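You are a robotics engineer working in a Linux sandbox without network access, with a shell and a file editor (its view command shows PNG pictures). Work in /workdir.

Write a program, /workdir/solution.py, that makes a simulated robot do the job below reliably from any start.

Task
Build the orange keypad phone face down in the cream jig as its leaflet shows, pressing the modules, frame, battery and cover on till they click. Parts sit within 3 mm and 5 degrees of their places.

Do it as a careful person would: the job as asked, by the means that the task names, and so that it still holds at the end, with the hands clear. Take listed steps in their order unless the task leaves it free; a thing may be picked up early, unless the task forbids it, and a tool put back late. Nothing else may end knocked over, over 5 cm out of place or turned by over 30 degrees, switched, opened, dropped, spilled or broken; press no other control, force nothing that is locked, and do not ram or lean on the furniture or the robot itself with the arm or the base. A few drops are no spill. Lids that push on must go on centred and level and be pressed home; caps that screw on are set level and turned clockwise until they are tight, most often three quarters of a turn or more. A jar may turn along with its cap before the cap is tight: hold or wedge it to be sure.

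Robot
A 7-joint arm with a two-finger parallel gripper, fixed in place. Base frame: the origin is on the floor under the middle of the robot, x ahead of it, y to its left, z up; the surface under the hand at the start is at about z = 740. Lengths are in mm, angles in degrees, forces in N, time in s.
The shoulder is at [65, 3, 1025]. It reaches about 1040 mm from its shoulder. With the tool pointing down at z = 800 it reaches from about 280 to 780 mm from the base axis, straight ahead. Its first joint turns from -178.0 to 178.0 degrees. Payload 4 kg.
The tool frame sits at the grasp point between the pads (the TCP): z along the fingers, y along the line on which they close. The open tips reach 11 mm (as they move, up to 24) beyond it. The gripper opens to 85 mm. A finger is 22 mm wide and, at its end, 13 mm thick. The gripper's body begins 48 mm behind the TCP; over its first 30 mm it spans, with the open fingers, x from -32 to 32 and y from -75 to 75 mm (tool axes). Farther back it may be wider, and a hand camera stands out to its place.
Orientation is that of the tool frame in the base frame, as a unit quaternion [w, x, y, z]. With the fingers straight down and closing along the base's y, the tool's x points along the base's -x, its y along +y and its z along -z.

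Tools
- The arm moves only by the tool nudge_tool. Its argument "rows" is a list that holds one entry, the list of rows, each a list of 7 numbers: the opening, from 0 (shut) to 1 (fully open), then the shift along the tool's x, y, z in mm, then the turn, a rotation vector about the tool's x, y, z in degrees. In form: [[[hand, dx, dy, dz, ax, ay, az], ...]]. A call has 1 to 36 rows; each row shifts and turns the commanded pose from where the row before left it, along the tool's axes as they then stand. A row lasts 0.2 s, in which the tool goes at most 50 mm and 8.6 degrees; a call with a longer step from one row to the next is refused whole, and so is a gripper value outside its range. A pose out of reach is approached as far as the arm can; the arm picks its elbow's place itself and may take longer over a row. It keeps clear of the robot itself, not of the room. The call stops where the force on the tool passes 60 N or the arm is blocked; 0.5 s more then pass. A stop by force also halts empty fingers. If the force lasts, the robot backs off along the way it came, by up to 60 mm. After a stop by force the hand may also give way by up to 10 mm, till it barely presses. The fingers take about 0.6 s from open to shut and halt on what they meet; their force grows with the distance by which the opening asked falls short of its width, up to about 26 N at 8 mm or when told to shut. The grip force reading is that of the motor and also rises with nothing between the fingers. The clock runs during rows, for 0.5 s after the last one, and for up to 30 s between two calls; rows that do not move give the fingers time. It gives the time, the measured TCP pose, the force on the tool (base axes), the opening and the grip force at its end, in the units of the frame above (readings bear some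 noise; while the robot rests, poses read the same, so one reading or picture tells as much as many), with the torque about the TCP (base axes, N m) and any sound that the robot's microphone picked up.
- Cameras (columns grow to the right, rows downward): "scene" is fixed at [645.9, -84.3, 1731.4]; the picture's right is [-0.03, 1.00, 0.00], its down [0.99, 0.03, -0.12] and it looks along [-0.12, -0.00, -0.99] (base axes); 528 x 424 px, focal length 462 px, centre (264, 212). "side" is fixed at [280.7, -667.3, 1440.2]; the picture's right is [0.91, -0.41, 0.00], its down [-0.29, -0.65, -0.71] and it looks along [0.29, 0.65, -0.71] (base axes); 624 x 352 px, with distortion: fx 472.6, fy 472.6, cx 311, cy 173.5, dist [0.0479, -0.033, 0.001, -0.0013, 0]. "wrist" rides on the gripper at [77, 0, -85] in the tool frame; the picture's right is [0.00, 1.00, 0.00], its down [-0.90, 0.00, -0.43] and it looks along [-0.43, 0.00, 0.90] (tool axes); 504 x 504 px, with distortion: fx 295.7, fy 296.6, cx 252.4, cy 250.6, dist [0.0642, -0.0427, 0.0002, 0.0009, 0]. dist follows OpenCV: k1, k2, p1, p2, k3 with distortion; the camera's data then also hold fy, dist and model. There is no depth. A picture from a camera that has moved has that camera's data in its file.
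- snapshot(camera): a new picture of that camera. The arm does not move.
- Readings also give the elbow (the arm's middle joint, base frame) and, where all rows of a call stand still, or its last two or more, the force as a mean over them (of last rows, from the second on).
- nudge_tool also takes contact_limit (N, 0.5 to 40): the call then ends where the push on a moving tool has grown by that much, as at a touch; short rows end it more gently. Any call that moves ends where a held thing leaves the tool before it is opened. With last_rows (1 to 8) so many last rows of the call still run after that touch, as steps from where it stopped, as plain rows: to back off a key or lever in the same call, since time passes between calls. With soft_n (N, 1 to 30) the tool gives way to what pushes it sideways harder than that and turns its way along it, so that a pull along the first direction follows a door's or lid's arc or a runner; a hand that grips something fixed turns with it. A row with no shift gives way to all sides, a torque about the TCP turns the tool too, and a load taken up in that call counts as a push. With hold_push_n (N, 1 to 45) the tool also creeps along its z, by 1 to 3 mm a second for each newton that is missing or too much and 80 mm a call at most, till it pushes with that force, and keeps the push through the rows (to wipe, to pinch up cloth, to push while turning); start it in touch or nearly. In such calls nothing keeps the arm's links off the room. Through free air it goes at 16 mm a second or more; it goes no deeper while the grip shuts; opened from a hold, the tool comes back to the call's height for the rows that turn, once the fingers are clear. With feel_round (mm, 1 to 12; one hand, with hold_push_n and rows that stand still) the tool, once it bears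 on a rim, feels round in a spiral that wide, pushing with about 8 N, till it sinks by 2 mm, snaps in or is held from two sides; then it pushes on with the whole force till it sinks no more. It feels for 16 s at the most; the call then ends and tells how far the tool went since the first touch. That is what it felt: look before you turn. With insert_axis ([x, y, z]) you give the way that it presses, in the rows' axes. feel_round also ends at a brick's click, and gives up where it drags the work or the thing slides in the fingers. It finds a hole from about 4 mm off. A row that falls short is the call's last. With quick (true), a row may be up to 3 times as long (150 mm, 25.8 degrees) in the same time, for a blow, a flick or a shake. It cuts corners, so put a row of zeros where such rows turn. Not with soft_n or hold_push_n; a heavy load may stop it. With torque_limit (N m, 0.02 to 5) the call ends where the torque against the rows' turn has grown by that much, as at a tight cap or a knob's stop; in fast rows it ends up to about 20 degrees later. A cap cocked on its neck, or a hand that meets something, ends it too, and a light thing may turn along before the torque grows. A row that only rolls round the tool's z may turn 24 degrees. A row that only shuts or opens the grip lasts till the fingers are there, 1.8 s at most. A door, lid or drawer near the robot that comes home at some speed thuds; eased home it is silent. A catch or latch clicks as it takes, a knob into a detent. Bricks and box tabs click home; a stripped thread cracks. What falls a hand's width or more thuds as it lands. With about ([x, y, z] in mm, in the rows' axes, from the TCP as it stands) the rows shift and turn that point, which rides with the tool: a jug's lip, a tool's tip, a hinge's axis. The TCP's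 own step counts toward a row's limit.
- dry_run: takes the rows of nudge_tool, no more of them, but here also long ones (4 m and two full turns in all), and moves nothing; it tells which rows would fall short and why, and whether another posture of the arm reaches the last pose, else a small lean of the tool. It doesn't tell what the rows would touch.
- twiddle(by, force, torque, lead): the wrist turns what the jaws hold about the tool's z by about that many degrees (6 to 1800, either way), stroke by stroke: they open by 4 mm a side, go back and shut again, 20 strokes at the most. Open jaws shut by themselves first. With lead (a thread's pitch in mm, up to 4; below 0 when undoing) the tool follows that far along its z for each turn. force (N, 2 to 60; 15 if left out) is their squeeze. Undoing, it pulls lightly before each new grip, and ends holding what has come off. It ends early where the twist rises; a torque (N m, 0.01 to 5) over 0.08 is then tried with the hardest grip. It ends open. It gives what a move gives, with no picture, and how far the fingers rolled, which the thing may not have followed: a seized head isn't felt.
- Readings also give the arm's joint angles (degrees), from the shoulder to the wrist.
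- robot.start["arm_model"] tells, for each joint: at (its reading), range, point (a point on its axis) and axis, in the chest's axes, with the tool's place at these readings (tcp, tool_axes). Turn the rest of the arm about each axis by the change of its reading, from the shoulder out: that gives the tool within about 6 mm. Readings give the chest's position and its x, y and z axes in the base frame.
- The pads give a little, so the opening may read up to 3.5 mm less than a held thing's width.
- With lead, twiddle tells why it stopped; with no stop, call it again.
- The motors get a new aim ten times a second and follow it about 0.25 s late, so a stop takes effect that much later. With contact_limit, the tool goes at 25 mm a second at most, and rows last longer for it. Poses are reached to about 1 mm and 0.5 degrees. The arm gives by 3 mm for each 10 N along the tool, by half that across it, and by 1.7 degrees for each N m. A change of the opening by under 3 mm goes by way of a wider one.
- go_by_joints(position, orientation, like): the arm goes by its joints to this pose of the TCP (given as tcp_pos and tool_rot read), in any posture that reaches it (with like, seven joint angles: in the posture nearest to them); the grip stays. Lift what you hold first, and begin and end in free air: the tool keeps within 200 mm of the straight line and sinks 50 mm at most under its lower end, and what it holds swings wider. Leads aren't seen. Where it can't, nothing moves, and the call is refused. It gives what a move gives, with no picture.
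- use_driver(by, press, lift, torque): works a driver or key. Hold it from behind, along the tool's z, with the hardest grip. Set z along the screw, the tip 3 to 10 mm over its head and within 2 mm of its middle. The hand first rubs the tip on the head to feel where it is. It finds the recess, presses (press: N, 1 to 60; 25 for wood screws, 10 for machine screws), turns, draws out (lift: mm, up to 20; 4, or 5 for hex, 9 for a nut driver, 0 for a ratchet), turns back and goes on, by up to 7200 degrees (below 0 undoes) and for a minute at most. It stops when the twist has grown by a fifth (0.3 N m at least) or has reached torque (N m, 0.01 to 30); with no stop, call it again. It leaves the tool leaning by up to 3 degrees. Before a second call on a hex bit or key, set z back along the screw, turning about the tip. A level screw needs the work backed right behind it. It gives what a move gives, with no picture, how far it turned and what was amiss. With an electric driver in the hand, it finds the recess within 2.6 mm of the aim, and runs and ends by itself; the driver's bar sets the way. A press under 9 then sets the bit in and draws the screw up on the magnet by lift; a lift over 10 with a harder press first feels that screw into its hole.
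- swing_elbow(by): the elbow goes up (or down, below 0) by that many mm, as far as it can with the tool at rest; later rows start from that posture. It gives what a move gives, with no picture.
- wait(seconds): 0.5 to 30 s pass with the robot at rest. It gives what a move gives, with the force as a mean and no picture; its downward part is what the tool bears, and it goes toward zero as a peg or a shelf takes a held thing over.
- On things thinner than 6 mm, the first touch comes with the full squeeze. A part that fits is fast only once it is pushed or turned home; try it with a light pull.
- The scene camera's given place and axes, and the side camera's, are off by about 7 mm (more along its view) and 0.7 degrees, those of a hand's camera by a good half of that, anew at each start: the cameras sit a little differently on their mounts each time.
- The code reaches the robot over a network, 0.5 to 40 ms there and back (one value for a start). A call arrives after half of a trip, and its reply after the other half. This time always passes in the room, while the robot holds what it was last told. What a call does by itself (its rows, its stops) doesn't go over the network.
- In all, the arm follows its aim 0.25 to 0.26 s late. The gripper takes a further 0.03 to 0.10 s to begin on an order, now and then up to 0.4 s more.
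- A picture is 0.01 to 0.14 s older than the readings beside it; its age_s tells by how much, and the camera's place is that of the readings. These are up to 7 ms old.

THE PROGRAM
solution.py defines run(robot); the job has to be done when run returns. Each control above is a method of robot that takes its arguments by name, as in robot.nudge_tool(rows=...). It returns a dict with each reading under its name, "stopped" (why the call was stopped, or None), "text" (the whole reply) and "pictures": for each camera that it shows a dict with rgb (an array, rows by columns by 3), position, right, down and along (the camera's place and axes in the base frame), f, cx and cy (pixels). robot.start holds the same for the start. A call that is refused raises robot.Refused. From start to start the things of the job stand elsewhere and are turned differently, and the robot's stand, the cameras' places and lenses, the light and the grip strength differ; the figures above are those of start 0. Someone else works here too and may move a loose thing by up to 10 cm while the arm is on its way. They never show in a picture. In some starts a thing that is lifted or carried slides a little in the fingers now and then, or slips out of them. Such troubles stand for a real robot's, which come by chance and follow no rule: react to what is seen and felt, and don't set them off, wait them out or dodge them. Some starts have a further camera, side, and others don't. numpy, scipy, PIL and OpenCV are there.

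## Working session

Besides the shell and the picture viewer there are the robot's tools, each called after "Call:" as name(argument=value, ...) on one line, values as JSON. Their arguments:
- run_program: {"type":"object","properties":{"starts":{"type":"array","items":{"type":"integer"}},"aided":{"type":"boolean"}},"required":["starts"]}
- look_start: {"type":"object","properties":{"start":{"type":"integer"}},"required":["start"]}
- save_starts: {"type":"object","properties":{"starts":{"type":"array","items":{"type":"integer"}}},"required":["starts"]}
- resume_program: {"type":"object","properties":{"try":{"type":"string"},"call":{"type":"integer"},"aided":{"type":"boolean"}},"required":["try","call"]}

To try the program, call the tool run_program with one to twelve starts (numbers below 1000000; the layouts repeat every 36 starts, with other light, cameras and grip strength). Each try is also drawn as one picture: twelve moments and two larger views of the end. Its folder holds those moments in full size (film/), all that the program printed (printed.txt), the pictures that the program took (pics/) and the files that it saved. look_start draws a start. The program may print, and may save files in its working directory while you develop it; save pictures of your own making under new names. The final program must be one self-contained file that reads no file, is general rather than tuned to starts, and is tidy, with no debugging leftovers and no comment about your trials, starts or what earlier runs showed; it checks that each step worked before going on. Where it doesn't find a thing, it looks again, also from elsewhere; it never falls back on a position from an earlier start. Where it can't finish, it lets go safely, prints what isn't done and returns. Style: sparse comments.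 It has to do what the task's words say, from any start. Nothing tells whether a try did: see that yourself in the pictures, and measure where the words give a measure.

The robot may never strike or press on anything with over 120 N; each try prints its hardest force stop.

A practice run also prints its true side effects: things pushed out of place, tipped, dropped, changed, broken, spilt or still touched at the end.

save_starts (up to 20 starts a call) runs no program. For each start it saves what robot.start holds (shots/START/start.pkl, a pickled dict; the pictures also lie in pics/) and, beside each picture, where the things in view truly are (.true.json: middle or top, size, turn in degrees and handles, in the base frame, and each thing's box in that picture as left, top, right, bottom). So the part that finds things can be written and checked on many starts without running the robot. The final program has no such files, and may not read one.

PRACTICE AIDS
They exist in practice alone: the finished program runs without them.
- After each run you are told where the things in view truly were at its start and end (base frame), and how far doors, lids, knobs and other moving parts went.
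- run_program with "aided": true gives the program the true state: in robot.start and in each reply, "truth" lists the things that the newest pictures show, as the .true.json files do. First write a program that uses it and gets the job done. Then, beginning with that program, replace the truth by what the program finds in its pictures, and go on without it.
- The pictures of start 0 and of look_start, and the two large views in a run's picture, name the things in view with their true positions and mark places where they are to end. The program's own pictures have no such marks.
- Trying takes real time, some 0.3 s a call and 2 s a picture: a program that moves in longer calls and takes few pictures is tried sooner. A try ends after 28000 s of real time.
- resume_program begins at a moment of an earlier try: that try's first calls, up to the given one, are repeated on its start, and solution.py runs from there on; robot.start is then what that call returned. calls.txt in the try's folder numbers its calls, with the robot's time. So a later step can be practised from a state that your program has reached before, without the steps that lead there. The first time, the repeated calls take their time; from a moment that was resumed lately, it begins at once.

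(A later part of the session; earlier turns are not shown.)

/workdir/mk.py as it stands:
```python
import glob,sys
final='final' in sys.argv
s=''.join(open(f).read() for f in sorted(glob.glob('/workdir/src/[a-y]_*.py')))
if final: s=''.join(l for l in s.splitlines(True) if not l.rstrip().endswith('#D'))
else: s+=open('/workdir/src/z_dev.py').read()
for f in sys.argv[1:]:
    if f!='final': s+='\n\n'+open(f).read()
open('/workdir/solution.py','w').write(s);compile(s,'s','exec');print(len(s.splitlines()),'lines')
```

```bash
cd /workdir; cat src/d_arm.py; cat src/e_parts.py
```

```text
# ---------------------------------------------------------------- the arm

DOWNWARD = pose(rx=180)
STILL = (0, 0, 0, 0, 0, 0)
JIGGLE = [(0, 0, -0.3, 0, 0, 0), (0, 0, 0.3, 0, 0, 0)]
SHOULDER, ARM_LENGTH, WRIST_LENGTH = np.array([60, 0, 1025]), 720, 310


class Mishap(Exception):
    """A step went wrong and may be tried again."""


class Unfinished(Exception):
    """The job cannot go on."""


def heading_of(tool):
    return yaw_of(tool @ DOWNWARD)


def azimuth(point):
    return math.degrees(math.atan2(point[1] - SHOULDER[1], point[0] - SHOULDER[0]))


def overreach(tool):
    return max(0.0, np.linalg.norm(apply(tool, (0, 0, -WRIST_LENGTH)) - SHOULDER) - ARM_LENGTH)


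def strain(tool):
    return overreach(tool) + max(0.0, abs(heading_of(tool) - azimuth(tool[:3, 3])) - 125) / 4


def vantage(point, height, heading, ahead, aside=0.0):
    """A tool pose that has the camera over a point, leaning towards the robot where reach demands it."""
    tool = pose(*point, rz=heading) @ pose(ahead, aside, height) @ DOWNWARD @ pose(*-CAMERA[:3, 3])
    pivot = pose(*point, rz=azimuth(point))
    for _ in range(25):
        if overreach(tool):
            tool = pivot @ pose(ry=-1) @ inv(pivot) @ tool
    return tool


def between(A, B, share):
    """A tool pose on the way from A to B. The wrist turns the way round that its range allows."""
    ends = np.array([[*T[:3, 3], *turn_of(T @ DOWNWARD @ pose(rz=-heading_of(T))), heading_of(T)] for T in (A, B)])
    *leaning, heading = ends[0] + share * (ends[1] - ends[0])
    return pose(*leaning) @ pose(rz=heading) @ DOWNWARD


def hand_for(opening):
    return float(np.interp(opening, [0, 12.5, 24.9, 38.2, 51.2, 64.7, 85.4], [0, 0.15, 0.3, 0.45, 0.6, 0.75, 1]))


class Arm:
    """Keeps track of the commanded pose (aim), which the rows add to, beside the measured one."""

    def __init__(self, robot):
        self.robot, self.hand, self.snaps, self.pops = robot, 1.0, 0, 0
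        self.read(robot.start)
        self.aim = self.pose.copy()

    def read(self, reply):
        w, x, y, z = reply["tool_rot"]
        self.pose = pose(*reply["tcp_pos"])
        self.pose[:3, :3] = Rotation.from_quat([x, y, z, w]).as_matrix()
        self.reply, self.opening, self.stopped = reply, reply["width"], reply.get("stopped")
        self.force = np.array(reply.get("mean force", reply["wrist_force"]))
        self.listen(reply)
        note_reply(self, reply)  #D

    def listen(self, reply):
        """A catch snaps as it takes, and pops if it comes undone."""
        heard = reply.get("text", "").partition("heard:")[2].split("\n")[0]
        self.snaps += heard.count("snap") + heard.count("click")
        self.pops += heard.count("pop")

    def face_forward(self):
        """Takes up a plain posture, with the camera on the far side of the hand."""
        self.read(self.robot.go_by_joints(position=[450, 40, 990], orientation=[0, 1, 0, 0], like=[5, 15, 0, 85, 0, 80, -5]))
        self.aim = self.pose.copy()

    def miss(self, target):
        return float(np.linalg.norm(self.pose[:3, 3] - target[:3, 3]))

    def nudge(self, steps, **options):
        for first in range(0, len(steps), 36):
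            rows = [[self.hand, *map(float, step)] for step in steps[first:first + 36]]
            self.read(self.robot.nudge_tool(rows=[rows], **options))
            for row in rows:
                self.aim = self.aim @ pose(*row[1:])
            astray = self.miss(self.aim) > 8
            if self.stopped or astray or "hold_push_n" in options:
                self.aim = self.pose.copy()
            if self.stopped or astray:
                return

    def steps(self, start, target, pace=35):
        """Rows along a straight line that start and end gently."""
        turn = 2 * np.linalg.norm(turn_of(inv(start) @ between(start, target, 0.5)))
        length = max(np.linalg.norm(target[:3, 3] - start[:3, 3]), 4.6 * turn, 1e-6)
        steps, done, stride, here = [], 0.0, 2.0, start
        while done < length - 1e-9:
            stride = min(pace, 2.5 * stride, 0.5 * (length - done) + 0.4, length - done)
            done += stride
            there = between(start, target, done / length)
            step, here = inv(here) @ there, there
            steps.append((*step[:3, 3], *turn_of(step)))
        return steps

    def move(self, *targets, pace=35, **options):
        starts = (self.aim, *targets)
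        self.nudge([s for a, b in zip(starts, targets) for s in self.steps(a, b, pace)], **options)
        if self.stopped:
            raise Mishap(f"the arm stopped: {self.stopped}")

    def withdraw(self, distance):
        """Backs away along the fingers, slowly at first."""
        self.move(self.aim @ pose(z=-4), soft_n=30, pace=2)
        self.move(self.aim @ pose(z=4 - distance), pace=8)

    def settle(self, target, tolerance, tries=40):
        """Small moves land a little differently each time: repeat them till one lands close enough."""
        def near(k):
            return np.linalg.norm(apply(inv(target), self.pose[:3, 3]) / tolerance) < 1 + (1.2 * k / tries) ** 3

        for k in range(tries):
            if near(k):
                self.nudge([STILL], soft_n=30)
                if near(k):
                    return
            self.aim[:3, 3] += (self.pose[:3, 3] - self.aim[:3, 3]) / min(k + 2, 6)
            if k < 2:
                self.aim[:3, :3] = between(self.aim, self.pose, 0.7)[:3, :3]
            self.nudge(self.steps(self.aim, target) + JIGGLE)
            if self.stopped:
                raise Mishap(f"the arm stopped: {self.stopped}")
            if np.linalg.norm(self.force) > 3:
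                self.ease()
                return

    def sound(self, depth, rise):
        """Sinks slowly, by depth or till it touches something, and then rises a little."""
        self.nudge(self.steps(self.aim, shifted(self.aim, dz=-depth), pace=0.5), contact_limit=1.5)
        note("  sound", self.stopped is not None, self.force, self.pose[2, 3])  #D
        touched = bool(self.stopped)
        self.move(shifted(self.aim, dz=rise), soft_n=30)
        return touched

    def set_opening(self, *openings, bearing=False):
        """Goes through the openings one by one, so that the pads meet and leave a part slowly."""
        self.hand = hand_for(openings[-1])
        rows = [[hand_for(opening), *STILL] for opening in openings for _ in range(2 + 2 * bearing)]
        self.read(self.robot.nudge_tool(rows=[rows], **{"hold_push_n": 1.5} if bearing else {"soft_n": 30}))
        if bearing:
            self.aim = self.pose.copy()

    def push(self, force, calls=3, **options):
        """Creeps along the fingers till they push with that force."""
        for _ in range(calls):
            self.nudge([STILL] * 6, hold_push_n=force, **options)
            if -self.force @ self.pose[:3, 2] > 0.7 * force:
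                return True
        return False

    def ease(self):
        self.nudge([STILL] * 10, hold_push_n=1)
        self.move(self.aim @ pose(z=-0.5), soft_n=30)

    @property
    def tips(self):
        """Height of the fingertips."""
        return self.pose[2, 3] + self.pose[2, 2] * tip_reach(self.opening)


# ---------------------------------------------------------------- how each part is handled

TRAY_HEIGHT, JIG_HEIGHT, NEST_HEIGHT = 5, 8, 12
FLOORS = (0, TRAY_HEIGHT, NEST_HEIGHT)
# Points on a finger, over the way that it closes: across it, outward from the part, and up from its tip.
FINGERTIP = np.array([(x, y, 0) for x in (-11, -5.5, 0, 5.5, 11) for y in (0, 5, 10)])
FINGER = np.vstack([FINGERTIP, [(x, y, z) for x in (-7, 0, 7) for y, z in ((11.7, 0), (15, 6), (22, 15), (32, 30))]])
PAD = np.array([(x, -2.5, z) for x in range(-9, 10, 3) for z in np.arange(0, 6, 0.2)])


def on_fingers(points, tool, width):
    """Places points given like FINGER on both fingers of a tool that closes on a width."""
    return np.array([apply(tool, (points + (0, width / 2, -tip_reach(width))) * (1, side, -1)) for side in (-1, 1)])


class Grip:
    """The pads close across a width, with their tips at x, y, z of the part. A final grip serves to fit it."""

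    def __init__(self, turn, x, y, z, width, lean, roll=0.0, final=False):
        self.tool = pose(x, y, z, rz=90 + turn) @ pose(rx=roll) @ pose(ry=-lean) @ pose(z=tip_reach(width)) @ DOWNWARD
        self.width, self.final, self.depth = width, final, math.inf
        self.label = (turn, *(round(float(v), 1) for v in (x, y, z, width, lean, roll)))  #D

    def bite(self, shape, top):
        """How far the fingers reach down over sides that end at top."""
        pads = on_fingers(PAD, self.tool, self.width)
        touching = (shape.distance(pads[..., :2]) < 0) & (pads[..., 2] < top)
        return float((touching * PAD[:, 2]).max(axis=1).min())

    @property
    def light(self):
        """A hard squeeze would spring off so thin an edge."""
        return self.depth < 2 and not self.final

    @property
    def openings(self):
        return [max(0.0, self.width + extra) for extra in ((3.3, 0.1, -3.1) if self.light else (2, -1.5, -5, -9))]

    def likeness(self, other):
        same_line = abs(self.tool[:3, 1] @ other.tool[:3, 1]) > 0.9 and gap(self.tool, other.tool) < 10
        return same_line * (1 + np.allclose(self.tool[:3, :3], other.tool[:3, :3], atol=0.1))


class Part:
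    """
    seat: its place in the phone. tips: the fingertips' height on it; the pads begin 2 mm above them.
    hover: the height over its seat at which it is still free. rim: the height over its seat at which the fingertips
    meet the phone. spot: a flat place to press on. spare: the part whose vacated nest serves for a change of grip.
    """

    def __init__(self, seat, tips, hover, rim, turn=0, offset=(0, 0), snaps=False, spot=None, spare=None):
        self.seat, self.tips, self.hover, self.rim = pose(*seat), tips, hover, rim
        self.turn, self.offset, self.snaps, self.spot, self.spare = turn, offset, snaps, spot, spare


PARTS = {
    "housing": Part((0, 0, 0), 0.6, 5.5, 0.0),
    "keypad": Part((0, -31.8, 0), 2.3, 4.5, 4.3, spot=(0, 0, 6.1)),
    "display": Part((0, 22.1, 2), 0.6, 4.0, 2.4, spot=(0, 0, 4.1)),
    "earpiece": Part((0, 54, 2), 0.8, 5.0, 4.3, turn=90, spot=(0, 0, 4.2), spare="keypad"),
    "board": Part((0, 0, 6.8), -1.2, 5.0, -2.3, spot=(0, -7, 1.8)),
    "speaker": Part((0, 26.6, 7.9), 2.2, 3.5, 1.6, snaps=True, spot=(0, 0, 6.8), spare="keypad"),
    "buzzer": Part((0, -53.1, 7.8), 0.7, 3.5, 1.6, snaps=True, spot=(0, 0, 5.5), spare="keypad"),
    "camera": Part((-10.5, 50.1, 7.8), 1.9, 3.5, 1.6, offset=(0, 2), snaps=True, spot=(0, 0, 8.1), spare="keypad"),
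    "lamp": Part((10.5, 50.1, 7.8), 2.8, 3.5, 1.6, turn=-55, offset=(3.3, 2.3), snaps=True, spot=(0, 0, 8.3), spare="keypad"),
    "frame": Part((0, 0, 5), 6.0, 7.0, 0.0, snaps=True, spot=(0, 25, 12.2), spare="housing"),
    "battery": Part((0, -18.2, 10.5), 5.4, 8.0, 6.7, snaps=True, spot=(0, 0, 9.1)),
    "cover": Part((0, 0, 17.9), 0.8, 4.5, 0.0, snaps=True, spot=(0, 0, 3.8), spare="housing"),
}
# The two trays, with the places of some of their nests.
TRAYS = {
    Shape(5, 180, Face("grey", 0, 0, 5, 170, 272, wall=5)):
        {"keypad": pose(-40, -95, rz=3), "display": pose(40, -95, rz=-4), "battery": pose(40, -10, rz=4)},
    Shape(5, 180, Face("grey", 0, 0, 5, 180, 312, wall=5)):
        {"housing": pose(-45, -80), "board": pose(45, -80, rz=-2), "cover": pose(45, 80), "frame": pose(-45, 80)},
}
# What else the fingers can close on, where a part's two edges are out of reach: turn, x, y, width, foot and top.
HANDLES = {
    "housing": [(90, 0, -59.9, 8.2, -1.2, 1.9), (0, -23.4, -32, 9.3, -1.2, 1.9), (0, 23.4, -32, 9.3, -1.2, 1.9)],
    "board": [(0, -5.5, 26.6, 39.5, 1.2, 2.6), (0, 5.5, 26.6, 39.5, 1.2, 2.6), (0, 0, 26.6, 28.4, 1.2, 2.6)],
    "frame": [(90, 0, -55.2, 17.5, 6, 12.2), (0, -24.2, -10, 7.5, 6, 12.2), (0, 24.2, -10, 7.5, 6, 12.2)],
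}
# The two grips by which a part is turned over: x, y, the fingertips' height and the width.
ROLLING_HANDLES = {"frame": [(0, -63, 11.7, 2), (0, -55.2, 14.5, 17.5)], "battery": [(0, 0, 9.2, 55.3)] * 2}
JIG_WALLS = [Face("cream", 0, y, JIG_HEIGHT + 3.5, 64, 10.5) for y in (-63.3, 63.3)]
PEDESTALS = {name: Face("grey", 0, 0, 0, 0.72 * SHAPES[name].w, 0.72 * SHAPES[name].h) for name in PARTS}


def grip_places(name, shape):
    """Where the pads may close on a part, as (cost, turn, x, y, width, foot, top, final)."""
    part, upright = PARTS[name], shape is SHAPES[name]
    if shape.long:
        for y, turn in itertools.product((0, -20, 20, -38, 38, -54, 54), (0, 180)):
            final = upright and not turn and (not y or name in ("frame", "cover") and abs(y) < 40)
            yield abs(y) / 20 + turn / 180, turn, 0, y, shape.w, part.tips, shape.top, final
    else:
        if upright:
            yield 0, part.turn, *part.offset, shape.h if part.turn == 90 else shape.w, part.tips, shape.top, True
        skews = (0, -15, 15) if shape.small and shape.period else (0,)
        for turn in range(-180, 180, 90 if shape.period else 30):
            width, length = (shape.h, shape.w) if turn % 180 and shape.period else (shape.w, shape.h if shape.period else 6)
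            for share, skew in itertools.product((0, -0.3, 0.3, -0.55, 0.55, -0.8, 0.8), skews):
                x, y, _ = apply(pose(rz=turn + skew), (0, share * (length / 2 + 8), 0))
                yield 1 + 3 * abs(share) + abs(skew) / 5, turn + skew, x, y, width, min(part.tips, 0.6), shape.top, False
    for (turn, *place), half_turn in itertools.product(HANDLES.get(name, ()) if upright else (), (0, -180)):
        yield 3 + 2 * (place[2] < 8 or name == "board" and not place[0]), turn + half_turn, *place, False


def grips_for(name, shape, T):
    """The ways to take a part that lies at T, as (cost, grip, top of what it closes on), the plainest first."""
    ways = []
    for cost, turn, x, y, width, foot, top, final in grip_places(name, shape):
        slope = np.degrees(np.arctan2(inv(T @ pose(rz=90 + turn))[:2, 2], T[2, 2])).round()
        leans = {0, -4, 4, -8, 8, -12, 12, -slope[0], *((-25, 25) if shape.small else ())}
        rolls = {0, *np.clip(-slope[1] / [1, 2], -15, 15)}
        within = shape.long and width < shape.w
        if within and top - foot < 2:
            leans, rolls, within = {0}, {3 * np.sign(x * math.cos(math.radians(turn)))}, False
        for lean, roll in itertools.product(leans, rolls):
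            tips = foot + math.radians(11 * abs(lean) + (width / 2 + 10) * abs(roll) if within else -width / 2 * abs(roll))
            direct = final and not lean and not roll
            ways.append((cost + 4 * (not direct) + min(abs(lean), 15) / 3 + abs(roll) / 6, top, turn, x, y, tips, width, lean, roll, direct))
    for cost, top, *way in sorted(ways, key=first):
        yield cost, Grip(*way), top
```

```bash
cd /workdir; cat src/c_view.py; cat src/c_w_search.py; cat rec2.py; ls runs | tail -15; df -h /workdir | tail -1
```

```text
# ---------------------------------------------------------------- wrist pictures

CAMERA = np.array([[0, -0.9028, -0.43, 77], [1, 0, 0, 0], [0, -0.43, 0.9028, -85], [0, 0, 0, 1]])


def tip_reach(opening):
    """How far the fingertips reach beyond the TCP."""
    return float(np.interp(opening, [0, 12.5, 25, 38, 51, 58, 65, 75, 85.4],
                           [23.9, 24.2, 23.8, 22.7, 20.8, 19.5, 17.7, 14.7, 10.7]))


class Mount:
    """Where the camera really sits on the tool."""

    def __init__(self):
        self.place = CAMERA


class View:
    def __init__(self, picture, tcp, opening, mount):
        u, _, vt = np.linalg.svd(np.array([picture["right"], picture["down"], picture["along"]]).T)
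        self.tool = pose(*tcp)
        self.tool[:3, :3] = u @ vt @ CAMERA[:3, :3].T
        self.opening, self.mount = opening, mount
        self.focal = np.array([picture["f"], picture.get("fy", picture["f"])])
        self.centre = np.array([picture["cx"], picture["cy"]]) - 0.5
        self.dist = picture.get("dist", np.zeros(5))
        self.image = cv2.GaussianBlur(np.asarray(picture["rgb"], np.float32), (0, 0), 0.7)
        self.gain = float(np.median(self.image[:len(self.image) // 2])) / 120

    @property
    def camera(self):
        return self.tool @ self.mount.place

    def project(self, points):
        q = apply(inv(self.camera), points)
        depth = np.maximum(q[..., 2], 1e-3)
        x, y = np.clip(q[..., 0] / depth, -1.3, 1.3), np.clip(q[..., 1] / depth, -1.3, 1.3)
        k1, k2, p1, p2 = self.dist[:4]
        r = x * x + y * y
        g = 1 + r * (k1 + r * k2)
        return np.stack([x * g + 2 * p1 * x * y + p2 * (r + 2 * x * x),
                         y * g + 2 * p2 * x * y + p1 * (r + 2 * y * y)], -1) * self.focal + self.centre

    def sees(self, points, margin=1.0):
        """Which points lie in the picture and not behind the hand."""
        uv = self.project(points)
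        rows, cols = self.image.shape[:2]
        seen = (uv[..., 0] > 4) & (uv[..., 0] < cols - 5) & (uv[..., 1] > 4) & (uv[..., 1] < rows * 0.86)
        eye = self.mount.place[:3, 3]
        ray = apply(inv(self.tool), points) - eye
        half, tip = self.opening / 2, tip_reach(self.opening)
        for x in (11, 4, -4, -11):
            s = (x + margin * np.sign(x) - eye[0]) / np.minimum(ray[..., 0], -1e-6)
            y, rise = np.abs(eye[1] + s * ray[..., 1]), tip - eye[2] - s * ray[..., 2]
            seen &= ~((s < 1) & (rise > -margin) & (y > half - margin) & (y < half + 9 + margin + 1.2 * np.maximum(rise, 0)))
        return seen

    def sample(self, uv):
        uv = uv.astype(np.float32)
        return cv2.remap(self.image, uv[..., 0], uv[..., 1], cv2.INTER_CUBIC, borderMode=cv2.BORDER_REPLICATE)


class Edges:
    """The edges that a view shows next to those of a shape at a given pose."""

    def __init__(self, view, shape, T, reach, covered=None):
        eye = apply(inv(T), view.camera[:3, 3])
        points = shape.points.copy()
        facing = np.einsum("ij,ij->i", eye - points, shape.normals) > 0
        points[facing, 2] -= shape.walls[facing]
        keep = view.sees(apply(T, points))
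        if covered is not None:
            keep &= ~covered(apply(T, points), view)
        self.view, self.points, self.owner = view, points[keep], shape.owner[keep]
        self.share = keep.mean()
        if not keep.any():
            self.pixels, self.across, self.weight = np.zeros((0, 2)), np.zeros((0, 2)), np.zeros(0)
            return
        normals, changes = shape.normals[keep], shape.changes[keep]
        uv = view.project(apply(T, self.points))
        along = view.project(apply(T, self.points + 0.1 * np.cross([0, 0, 1], normals))) - uv
        along /= np.linalg.norm(along, axis=1, keepdims=True) + 1e-9
        self.across = along[:, ::-1] * (1, -1)
        outward = view.project(apply(T, self.points + 0.1 * normals)) - uv
        self.across *= np.sign(np.einsum("ij,ij->i", outward, self.across))[:, None]

        steps = np.arange(-reach - 1, reach + 1.01, 0.5)
        line = uv[:, None] + steps[None, :, None] * self.across[:, None]
        profile = sum(view.sample(line + k * along[:, None]) for k in (-0.8, 0, 0.8)) / 3
        slope = profile[:, 2:] - profile[:, :-2]
        known = changes.any(axis=1)[:, None]
        strength = np.where(known, np.einsum("ijk,ik->ij", slope, changes), np.linalg.norm(slope, axis=2))
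        before, here, after = strength[:, :-2], strength[:, 1:-1], strength[:, 2:]
        offsets = steps[2:-2] + 0.25 * (before - after) / np.minimum(before - 2 * here + after, -1e-6)
        peak = (here >= before) & (here > after) & (here > 4)
        merit = np.where(peak, np.sqrt(np.abs(here)) * np.exp(-0.5 * (steps[2:-2] / (0.7 * reach)) ** 2), 0)
        best = np.arange(len(uv)), merit.argmax(axis=1)
        self.weight = np.where(peak[best], np.minimum(here[best] / 25, 1), 0)
        self.pixels = uv + np.where(peak[best], offsets[best], 0)[:, None] * self.across

    def misfit(self, T):
        return np.einsum("ij,ij->i", self.view.project(apply(T, self.points)) - self.pixels, self.across)


def solve(misfit, weight, slack, softness, prior=None):
    """Robust Gauss-Newton from zero. slack is each unknown's expected spread about prior."""
    slack = np.asarray(slack, float)
    prior = np.zeros(len(slack)) if prior is None else prior
    x, free = np.zeros(len(slack)), np.flatnonzero(slack)
    r = misfit(x)
    J = np.stack([(misfit(0.01 * np.eye(len(x))[i]) - r) / 0.01 for i in free], axis=1)
    for _ in range(6):
        w = weight / (1 + ((r + J @ x[free]) / softness) ** 2) ** 2
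        normal = J.T @ (J * w[:, None]) + np.diag(slack[free] ** -2)
        x[free] = np.linalg.solve(normal, prior[free] / slack[free] ** 2 - J.T @ (w * r))
    return x


LEVEL = (50, 50, 0, 0, 0, 50)
ANY_HEIGHT = (50, 50, 20, 0, 0, 50)
FREE = (50, 50, 20, 20, 20, 50)


def fit(views, shape, T, slack=LEVEL, reaches=(6, 4, 3, 2, 1.5, 1.5), covered=None):
    """Refines a pose on the pictures' edges. Returns it with the share of edges that agree."""
    slack = np.array(slack, float)
    slack[5] *= shape.period > 0
    lift = pose(z=shape.top)
    start, agree = T, np.zeros(0)
    for reach in reaches:
        found = [Edges(view, shape, T, reach, covered) for view in views]
        weight = np.concatenate([e.weight for e in found])
        if np.count_nonzero(weight) < 12 or max(e.share for e in found) < 0.2:
            return T, 0.0

        def moved(x, T=T):
            return T @ lift @ pose(*x) @ inv(lift)

        def misfit(x):
            return np.concatenate([e.misfit(moved(x)) for e in found])

        back = inv(T @ lift) @ start @ lift
        x = solve(misfit, weight, slack, 0.6 * reach, np.r_[back[:3, 3], turn_of(back)])
        agree = (np.abs(misfit(x)) < 0.8) & (weight > 0)
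        T = moved(x)
    return T, float(agree.mean())


# ---------------------------------------------------------------- searching a picture

def grain(image):
    """Edge direction at each pixel as a doubled angle, of a length that levels off with contrast."""
    level = np.log(image + 25)
    gx, gy = (cv2.Sobel(level, cv2.CV_32F, *order, ksize=3, scale=1 / 8) for order in ((1, 0), (0, 1)))
    xx, yy, xy = (gx * gx).mean(-1), (gy * gy).mean(-1), (gx * gy).mean(-1)
    return cv2.GaussianBlur(np.dstack([xx - yy, 2 * xy]) / (xx + yy + 0.045 ** 2)[..., None], (0, 0), 0.8)


def likeness(rgb, colour, gain):
    """From 0 to 1: how well pixels pass for a named colour."""
    seen, meant = np.log(rgb / gain + 14), np.log(np.array(COLOURS[colour], np.float32) + 14)
    off = seen - meant
    light = off.mean(-1)
    if colour in ("white", "cream"):
        light = 1.5 * np.minimum(light, 0)
    elif colour == "dark":
        light = np.maximum(light, 0)
    tint = off - off.mean(-1, keepdims=True)
    vivid = np.linalg.norm(meant - meant.mean())
    miss = (light / (0.33 + 0.3 * vivid)) ** 2 + (tint ** 2).sum(-1) / (0.13 + 0.25 * vivid) ** 2
    return np.exp(-0.5 * miss).astype(np.float32)


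class Chart:
    """A view redrawn as from straight above, at one height. Rows run along y, columns along x."""

    def __init__(self, view, z, step, centre=None, radius=None):
        eye = view.camera[:3, 3]
        if centre is None:
            centre, radius = eye, 1.1 * (eye[2] - z)
        line = np.linspace(-radius, radius, 41)
        grid = np.dstack([*np.meshgrid(centre[0] + line, centre[1] + line), np.full((41, 41), z)])
        inside = np.vstack([grid[view.sees(grid)], grid[20, 20]])[:, :2]
        self.z, self.step, self.low = z, step, inside.min(0) - radius / 20
        size = tuple(int(n) for n in (inside.max(0) + radius / 20 - self.low) / step + 4)
        fine = max(1, round(step * view.focal[0] / (eye[2] - z)))
        x, y = np.meshgrid(*[a + ((np.arange(n * fine) + 0.5) / fine - 0.5) * step for a, n in zip(self.low, size)])
        grid = np.dstack([x, y, np.full(x.shape, z)])
        self.image = cv2.resize(np.maximum(view.sample(view.project(grid)), 0), size, interpolation=cv2.INTER_AREA)
        self.seen = cv2.erode(view.sees(grid[::fine, ::fine]).astype(np.float32), np.ones((3, 3)))
        self.gain, self.layers = view.gain, {"body": 1}
        self.layers["cos"], self.layers["sin"] = grain(self.image).transpose(2, 0, 1)
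        self.padded, self.spectra = [fft.next_fast_len(n + 24, True) for n in self.seen.shape], {}

    def match(self, kernels):
        """The summed correlation of named layers with their kernels."""
        total = 0
        for name, kernel in kernels.items():
            if name not in self.spectra:
                layer = self.layers[name] if name in self.layers else likeness(self.image, name, self.gain)
                self.spectra[name] = fft.rfft2(np.float32(layer * self.seen), self.padded)
            total = total + self.spectra[name] * np.conj(fft.rfft2(kernel, self.padded))
        result = np.roll(fft.irfft2(total, self.padded), np.array(kernel.shape) // 2, (0, 1))
        return result[:self.seen.shape[0], :self.seen.shape[1]]


@functools.lru_cache(maxsize=None)
def stencil(shape, step, yaw):
    """The grain and the colour masks that a shape would show in a chart."""
    c, s = math.cos(math.radians(yaw)), math.sin(math.radians(yaw))
    half = [int((abs(a) * shape.w + abs(b) * shape.h) / 2 / step) + 4 for a, b in ((c, s), (s, c))]
    x, y = np.meshgrid(*[(np.arange(6 * n + 3) - 3 * n - 1) * step / 3 for n in half])
    index = shape.paint(np.dstack([c * x + s * y, c * y - s * x]))
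    ground = (150, 150, 150) if shape.faces[0].colour in ("green", "smoke") else (110, 110, 110)
    stand_in = {"metal": (200, 200, 200), "gloss": (30, 30, 30), "hole": ground}
    paints = np.float32([COLOURS[f.colour] or stand_in[f.colour] for f in shape.faces] + [ground])

    def shrunk(image):
        return cv2.resize(np.float32(image), (2 * half[0] + 1, 2 * half[1] + 1), interpolation=cv2.INTER_AREA)

    masks = {}
    for colour in {f.colour for f in shape.faces if COLOURS[f.colour]}:
        mask = shrunk(np.isin(index, [i for i, f in enumerate(shape.faces) if f.colour == colour])) ** 3
        masks[colour] = mask / math.sqrt(mask.sum() + 1)
    total = sum(mask.sum() for mask in masks.values())
    edges = grain(cv2.GaussianBlur(shrunk(paints[index]), (0, 0), 0.5))
    edges, body = edges / (edges ** 2).sum(), shrunk(index >= 0)
    return ({"cos": edges[..., 0], "sin": edges[..., 1]}, {k: mask / total for k, mask in masks.items()},
            {"body": body / body.sum()})


def search(chart, shape, yaw, count):
    """The best matches of a shape in a chart, as (score, pose). Among turns that look alike, that nearest to yaw."""
    stride = int(min(30, 270 * chart.step / max(shape.w, shape.h))) or 1
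    spread = shape.period / 2
    best, turn = np.zeros((2, *chart.seen.shape), np.float32)
    for angle in range(round((yaw - spread) / stride), round((yaw + spread) / stride) + 1):
        outline, colour, seen = map(chart.match, stencil(shape, chart.step, angle * stride % 360))
        score = np.clip(outline, 0, 1.1) * colour / np.maximum(seen, 0.6) ** 1.3
        turn[score > best] = angle * stride
        best = np.maximum(best, score)
    found = []
    for _ in range(count):
        row, col = np.unravel_index(best.argmax(), best.shape)
        x, y = chart.low + chart.step * np.array([col, row])
        angle = float(turn[row, col]) if shape.period else yaw
        found.append((float(best[row, col]), pose(x, y, chart.z - shape.top, rz=angle)))
        cv2.circle(best, (int(col), int(row)), int(0.4 * min(shape.w, shape.h) / chart.step) + 2, 0, -1)
    return found


def colour_match(view, shape, T):
    """How well a view shows a shape's colours at a pose, from 0 to 1. A small part has to show that of its body."""
    seen = view.sees(apply(T, shape.spots))
    rgb = np.maximum(view.sample(view.project(apply(T, shape.spots))[None])[0], 0)
    shown = {colour: likeness(rgb[seen & (shape.spot_colours == colour)], colour, view.gain)
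             for colour in set(shape.spot_colours[seen])}
    if shape.faces[0].colour not in shown:
        return 0.0
    match = np.average([spots.mean() for spots in shown.values()], weights=[len(spots) ** 0.5 for spots in shown.values()])
    return float(min(match, 2 * shown[shape.faces[0].colour].mean()) if shape.small else match)


def marks_shown(views, shape, T):
    """The share of the marks within a shape's outline that the views show clearly."""
    found = [Edges(view, shape, T, 2) for view in views]
    marks = np.concatenate([(e.weight * (np.abs(e.misfit(T)) < 1))[e.owner > 0] for e in found])
    return marks.sum() / max(len(marks), 1)


def sightings(view, shape, floor, slack, yaw=0.0, centre=None, count=2):
    """Where a view may show a shape that stands at about the height of floor, as (merit, pose), the best first."""
    step = 1.0 if shape.small else 3.0 if shape.long else 2.0
    chart = Chart(view, floor + shape.top, step, centre, 0.6 * shape.h + 30)
    reach = float(np.clip(1.6 * step * view.focal[0] / (view.camera[2, 3] - chart.z), 4, 10))
    found = []
    for score, T in search(chart, shape, yaw, count):
        if score > 0.1:
            T, agree = fit([view], shape, T, slack, (reach, 0.7 * reach, 4, 3, 2))
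            found.append((math.sqrt(score * agree * colour_match(view, shape, T)), T))
    return sorted(found, key=lambda item: -item[0])


def along_sight(view, shape, T, dz):
    """The pose, higher by dz, that has a shape at the same place in the picture."""
    ray = apply(T, (0, 0, shape.top)) - view.camera[:3, 3]
    return shifted(T, *ray * dz / ray[2])


def best_fit(views, shape, seeds, slack):
    """Fits from each seed, then from knocks to the best fit, so as not to get caught on the wrong edges."""
    def best(starts):
        return max((fit(views, shape, T, slack, (5, 4, 3, 2, 1.5, 1.5)) for T in starts), key=lambda item: item[1])

    T, agree = best(seeds)
    for _ in range(4):
        knocks = [T @ pose(rz=180)] if shape.period == 360 else []
        if slack[2]:
            knocks += [along_sight(view, shape, T, dz) for view in views for dz in (-12, -6, 6, 12)]
        for k in (-1, 1):
            knocks += [T @ pose(3 * k), T @ pose(0, 3 * k)]
            knocks += [T @ pose(z=shape.top, **{axis: (25 if shape.small else 7) * k}) @ pose(z=-shape.top) for axis in ("rx", "ry") if slack[3]]
        other, more = best(knocks)
        if more < agree + 0.01:
            break
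        T, agree = other, more
    return T, agree


def stereo_fit(views, shape, sighted, slack, floors):
    """A pose from (view, pose) sightings. A thing is taken to lie flat on a floor unless another pose fits better."""
    def flat(sighted):
        return [along_sight(view, shape, pose(*seed[:3, 3], rz=yaw_of(seed)), floor - seed[2, 3])
                for floor in floors for view, seed in sighted]

    T, agree = best_fit(views, shape, [seed for _, seed in sighted], slack)
    if shape.small:
        level, less = best_fit(views, shape, flat([(views[0], T), *sighted]), ANY_HEIGHT)
        if less > 0.6 or agree < 0.7:
            T, agree = level, less
    level, less = max((fit(views, shape, seed) for seed in flat([(views[0], T), *sighted])),
                      key=lambda item: item[1] - 0.03 * abs(item[0][2, 3] - T[2, 3]))
    note("  stereo", S(T), round(agree, 2), S(level), round(less, 2))  #D
    alike = abs(T[2, 3] - level[2, 3]) < 1.5 + shape.small and tilt_of(T) < 150 / shape.h
    return (level, less) if less > agree - (0.2 if alike else 0.08) or T[2, 3] < min(floors) - 2 else (T, agree)


def refit(view, shape, T, covered=None):
    """The pose of a level thing that is known to within a millimetre or two."""
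    seeds = [T @ pose(*shift) for shift in ((0, 0), (-1, 0), (1, 0), (0, -1), (0, 1))]
    return max((fit([view], shape, seed, LEVEL, (3, 2, 1.5, 1.5), covered) for seed in seeds),
               key=lambda item: item[1] - 0.08 * gap(item[0], T))


def adjust(mount, poses, edges, softness):
    """Improves the camera's place and the poses of level things together, from edges in several views."""
    place, names = mount.place, list(poses)

    def moved(x):
        mount.place = place @ pose(*x[:6])
        return {name: poses[name] @ pose(*row[:3], rz=row[3]) for name, row in zip(names, x[6:].reshape(-1, 4))}

    def misfit(x):
        now = moved(x)
        return np.concatenate([e.misfit(now[name]) for name, e in edges])

    weight = np.concatenate([e.weight for _, e in edges])
    return moved(solve(misfit, weight, (8, 8, 8, 1, 1, 1) + (20,) * 4 * len(names), softness))
import sys,glob,re
# one line per dropped part
for f in sorted(glob.glob(f'runs/{sys.argv[1]}*/log.txt')):
    L=open(f).read().splitlines();sec=[[]]
    for l in L:
        if ' == ' in l: sec.append([])
        sec[-1].append(l)
    for s in sec:
        ev=''
        for l in s:
            if 'DROP' in l: ev+='D'
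            elif 'PRINT' in l:
                for k,c in (('left the tool','S'),('missed','m'),('force on','c'),('no longer','n'),('out of reach','r'),('slid in','l'),('slipped out','o'),('not home','h'),('not go in','g'),('caught more','W'),('FAILED',' FAIL'),('dropped',''),('built',''),('Stopped','')):
                    if k in l: ev+=c;break
                else: ev+='?'
            elif ' dragged ' in l: ev+='~'
            elif ' down ' in l: ev+='v'
            elif ' cand ' in l and ' == ' in s[0]: ev+='w'
            elif 'located' in l and ' True ' in l: ev+='U'
        t=[l.split('TRUE')[1] for l in s if 'TRUE' in l]
        if ev not in sys.argv[2].split(',') if len(sys.argv)>2 else 1: print(f.split('/')[1][9:],s[0].split()[-1] if ' == ' in s[0] else 'pre',ev,t[0] if t else '',int(s[-1].split()[0])-int(s[0].split()[0]))
038_start159
039_start146
040_start146
041_start12
041_start142
041_start146
041_start157
041_start159
041_start20
041_start26
041_start33
041_start35
041_start6
041_start7
041_start9
/dev/vda        252G   14G   68G  17% /
```

```bash
cd /workdir; rm -rf src_bak10; cp -r src src_bak10; cat ed.py; cat x16.py; python mk.py final; awk 'length>120{print FILENAME": "FNR": "length}' solution.py | wc -l; awk 'length>130{print FNR": "length}' solution.py | wc -l; python -m pyflakes solution.py 2>&1 | head; grep -n "push(" solution.py
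```

```text
class Ed:
    def __init__(s,f): s.f='/workdir/src/'+f;s.s=open(s.f).read()
    def r(s,a,b):
        assert s.s.count(a)==1,(s.s.count(a),a)
        s.s=s.s.replace(a,b);return s
    def cut(s,a,b,new):
        i=s.s.index(a);j=s.s.index(b,i) if b else len(s.s);s.s=s.s[:i]+new+s.s[j:];return s
    def w(s): open(s.f,'w').write(s.s)
NAMES={'front housing':'housing','rubber keypad':'keypad','display module':'display','earpiece':'earpiece','main board':'board','round loudspeaker':'speaker','camera block':'camera','torch lamp':'lamp','buzzer motor':'buzzer','middle frame':'frame','block battery':'battery','battery cover':'cover'}
PLAN = dict(housing=1, board=3, frame=0, battery=0, cover=3)
_np = note_picture
def note_picture(bench, reply):
    _np(bench, reply); _D["truth"] = reply.get("truth")
class Dropped(Exception): pass
class Dropper(Builder):
    left = 0
    def locate(self, name):
        T = super().locate(name)
        t = [x for x in _D["truth"] or [] if NAMES.get(x["name"]) == name]
        if t and name in self.handled: note("  TRUE", t[0]["centre"], t[0]["yaw"], t[0]["tilt"], t[0]["foot_top_z"])
        return T
    def travel(self, target):
        name = self.held
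        if not name or self.phone is None or not self.left or not self.grip.final: return super().travel(target)
        arm = self.arm
        ends = arm.aim, target
        level = max(self.clear_height(between(*ends, share)) for share in np.linspace(0, 1, 9))
        P = [arm.aim, *[raised(tool, level) for tool in ends], target]
        rows = sum([arm.steps(a, b, 25) for a, b in zip(P, P[1:])], [])
        d = np.cumsum([np.linalg.norm(r[:3]) for r in rows])
        Q = [arm.aim]
        for r in rows: Q.append(Q[-1] @ pose(*r))
        side = np.array([abs(apply(inv(self.phone), q[:3, 3])[0]) for q in Q[1:]])
        k = max(0, int(np.argmin(abs(side - self.rng.uniform(45, 95)))) - 1)
        if k + 4 > 36: return super().travel(target)
        h = hand_for(self.grip.width + 3.5)
        rows = [[arm.hand if i < k else h, *map(float, r)] for i, r in enumerate((rows + [STILL] * 4)[:k + 4])]
        self.left -= 1
        arm.read(self.robot.nudge_tool(rows=[rows])); arm.aim = arm.pose.copy(); arm.hand = 0.0
        arm.read(self.robot.nudge_tool(rows=[[[0.0, 0, 0, -10, 0, 0, 0]] + [[0.0, *STILL]] * 2])); arm.aim = arm.pose.copy()
        note("  DROP", name, k, arm.opening)
        raise Dropped()
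    def fit_part(self, name):
        if name not in PLAN: raise Dropped()
        self.left = PLAN[name]
        if name == "battery":
            try:
                T = self.locate(name); self.showing[name] = UPSET[name][0]
                self.turn_over(name, self.rest_for(name)); note("  FLIPPED")
            except Mishap as why:
                print("harness", why); self.let_go()
        while True:
            try:
                return super().fit_part(name)
            except Dropped:
                self.let_go()
            except Unfinished as why:
                print("FAILED", why)
                if name in ("housing", "frame"): raise
                raise Dropped()
    def build(self):
        self.arm.face_forward(); self.take_stock(); self.tidy_frame(); self.find_seat()
        for name in PARTS:
            note("==", name)
            try: self.fit_part(name); self.fitted.append(name)
            except Dropped: pass
def print(*a):
    note("PRINT", *a)
    if "FAILED" in a or "Stopped" in a[0].__str__() or "built" in a[0].__str__(): builtins.print(*a)
def run(robot):
    b = Dropper(robot)
    b.rng = np.random.default_rng(int(robot.start['pictures']['wrist']['rgb'].sum()))
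    try:
        b.build(); print("built")
    except (Mishap, Unfinished, robot.Refused) as why:
        print(f"Stopped: {why}")
    b.stand_clear()
1562 lines
29
8
python3.13: No module named pyflakes
715:    def push(self, force, calls=3, **options):
1209:        arm.push(3, calls=4)
1241:            arm.push(1.5, calls=1)
1301:        self.arm.push(2.5, calls=5)
1323:            self.arm.push(2.5, calls=8)
1350:            arm.push(3)
1351:            arm.push(6)
1369:            arm.push(force)
1491:        if not arm.push(3, calls=4):
```

```bash
cd /workdir; awk 'length>120{print FNR": "$0}' solution.py
```

```text
110:         self.corners = np.array([(x * self.w / 2, y * self.h / 2, z) for x in (-1, 1) for y in (-1, 1) for z in (0, height)])
111:         self.grid = np.array([(x * self.w, y * self.h, 0) for x in np.linspace(-0.5, 0.5, 17) for y in np.linspace(-0.5, 0.5, 17)])
125:                 rows.append([*p, face.z, *(side * n), 0, *(side * change / (np.linalg.norm(change) + 1e-9)), face.wall, i])
130:         xy = np.dstack(np.meshgrid(np.linspace(-0.5, 0.5, 41) * self.w, np.linspace(-0.5, 0.5, 41) * self.h)).reshape(-1, 2)
266:             seen &= ~((s < 1) & (rise > -margin) & (y > half - margin) & (y < half + 9 + margin + 1.2 * np.maximum(rise, 0)))
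471:     match = np.average([spots.mean() for spots in shown.values()], weights=[len(spots) ** 0.5 for spots in shown.values()])
513:             knocks += [T @ pose(z=shape.top, **{axis: (25 if shape.small else 7) * k}) @ pose(z=-shape.top) for axis in ("rx", "ry") if slack[3]]
638:         self.read(self.robot.go_by_joints(position=[450, 40, 990], orientation=[0, 1, 0, 0], like=[5, 15, 0, 85, 0, 80, -5]))
796:     "lamp": Part((10.5, 50.1, 7.8), 2.8, 3.5, 1.6, turn=-55, offset=(3.3, 2.3), snaps=True, spot=(0, 0, 8.3), spare="keypad"),
832:             width, length = (shape.h, shape.w) if turn % 180 and shape.period else (shape.w, shape.h if shape.period else 6)
835:                 yield 1 + 3 * abs(share) + abs(skew) / 5, turn + skew, x, y, width, min(part.tips, 0.6), shape.top, False
851:             tips = foot + math.radians(11 * abs(lean) + (width / 2 + 10) * abs(roll) if within else -width / 2 * abs(roll))
853:             ways.append((cost + 4 * (not direct) + min(abs(lean), 15) / 3 + abs(roll) / 6, top, turn, x, y, tips, width, lean, roll, direct))
881:         """The height of what lies under or over points, apart from the named thing. Things count as larger by margin."""
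962:         """Where the views may show a thing, the likeliest first. Matches on other things, or far off, count for less."""
965:             for merit, T in sightings(view, shape, *self.stance(name, loose), yaw_of(self.tray), count=6 if loose and shape.small else 2):
1018:         """Upset modules look plain, and shadows pass for them: those that the fingers missed, or a third view denies, are in doubt."""
1054:             new, agree = max((fit([view], shape, T) for T in seeds), key=lambda item: item[1] - 0.003 * gap(item[0], old))
1056:                 riders = [other for other, T in self.where.items() if other != name and self.on_nest(T) and beyond(T) < 0]
1107:             found = self.candidates(name, views, near=self.tray @ pose(y=80) if SHAPES[name].small else None, least=0.21)
1111:             seeds = [shifted(self.nests[name], dz=-NEST_HEIGHT) @ inv(place) for name, place in places.items() if name in self.nests]
1113:             T = self.trays[shape] = max(fits, key=lambda item: item[1] - 0.01 * min(gap(item[0], seed) for seed in seeds))[0]
1114:             self.nests.update({name: shifted(T @ place, dz=NEST_HEIGHT) for name, place in places.items() if name not in self.nests})
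1138:         return max(0.0, ((self.outside(hand) - KIT_MARGIN) * low).max()) / 4 + 5 * max(0.0, self.table + 30 - hand[:, 2].min())
1148:         """The best grip, with its cost, to take a part from T to its seat or to rest. The fingers stay above what is beside it."""
1161:             cost += lift / 2 + 2 * max(0.0, 3.2 - grip.depth) ** 2 + 20 * (grip.depth < 0.3) + 3 * sum(map(grip.likeness, failed))
1200:         """Drags a part that gives a poor hold to a better place, under the shut fingers. Tells whether that was worth it."""
1352:             home = self.latched(name) or min((inv(seat) @ arm.pose @ self.hold)[2, 3], arm.tips - seat[2, 3] - part.rim) < 0.5
1462:                     ways = [(*self.choose_grip("frame", T, rest, failed), rest) for rest in (nest, jig)[:1 + (gap(T, jig) > 130)]]
```

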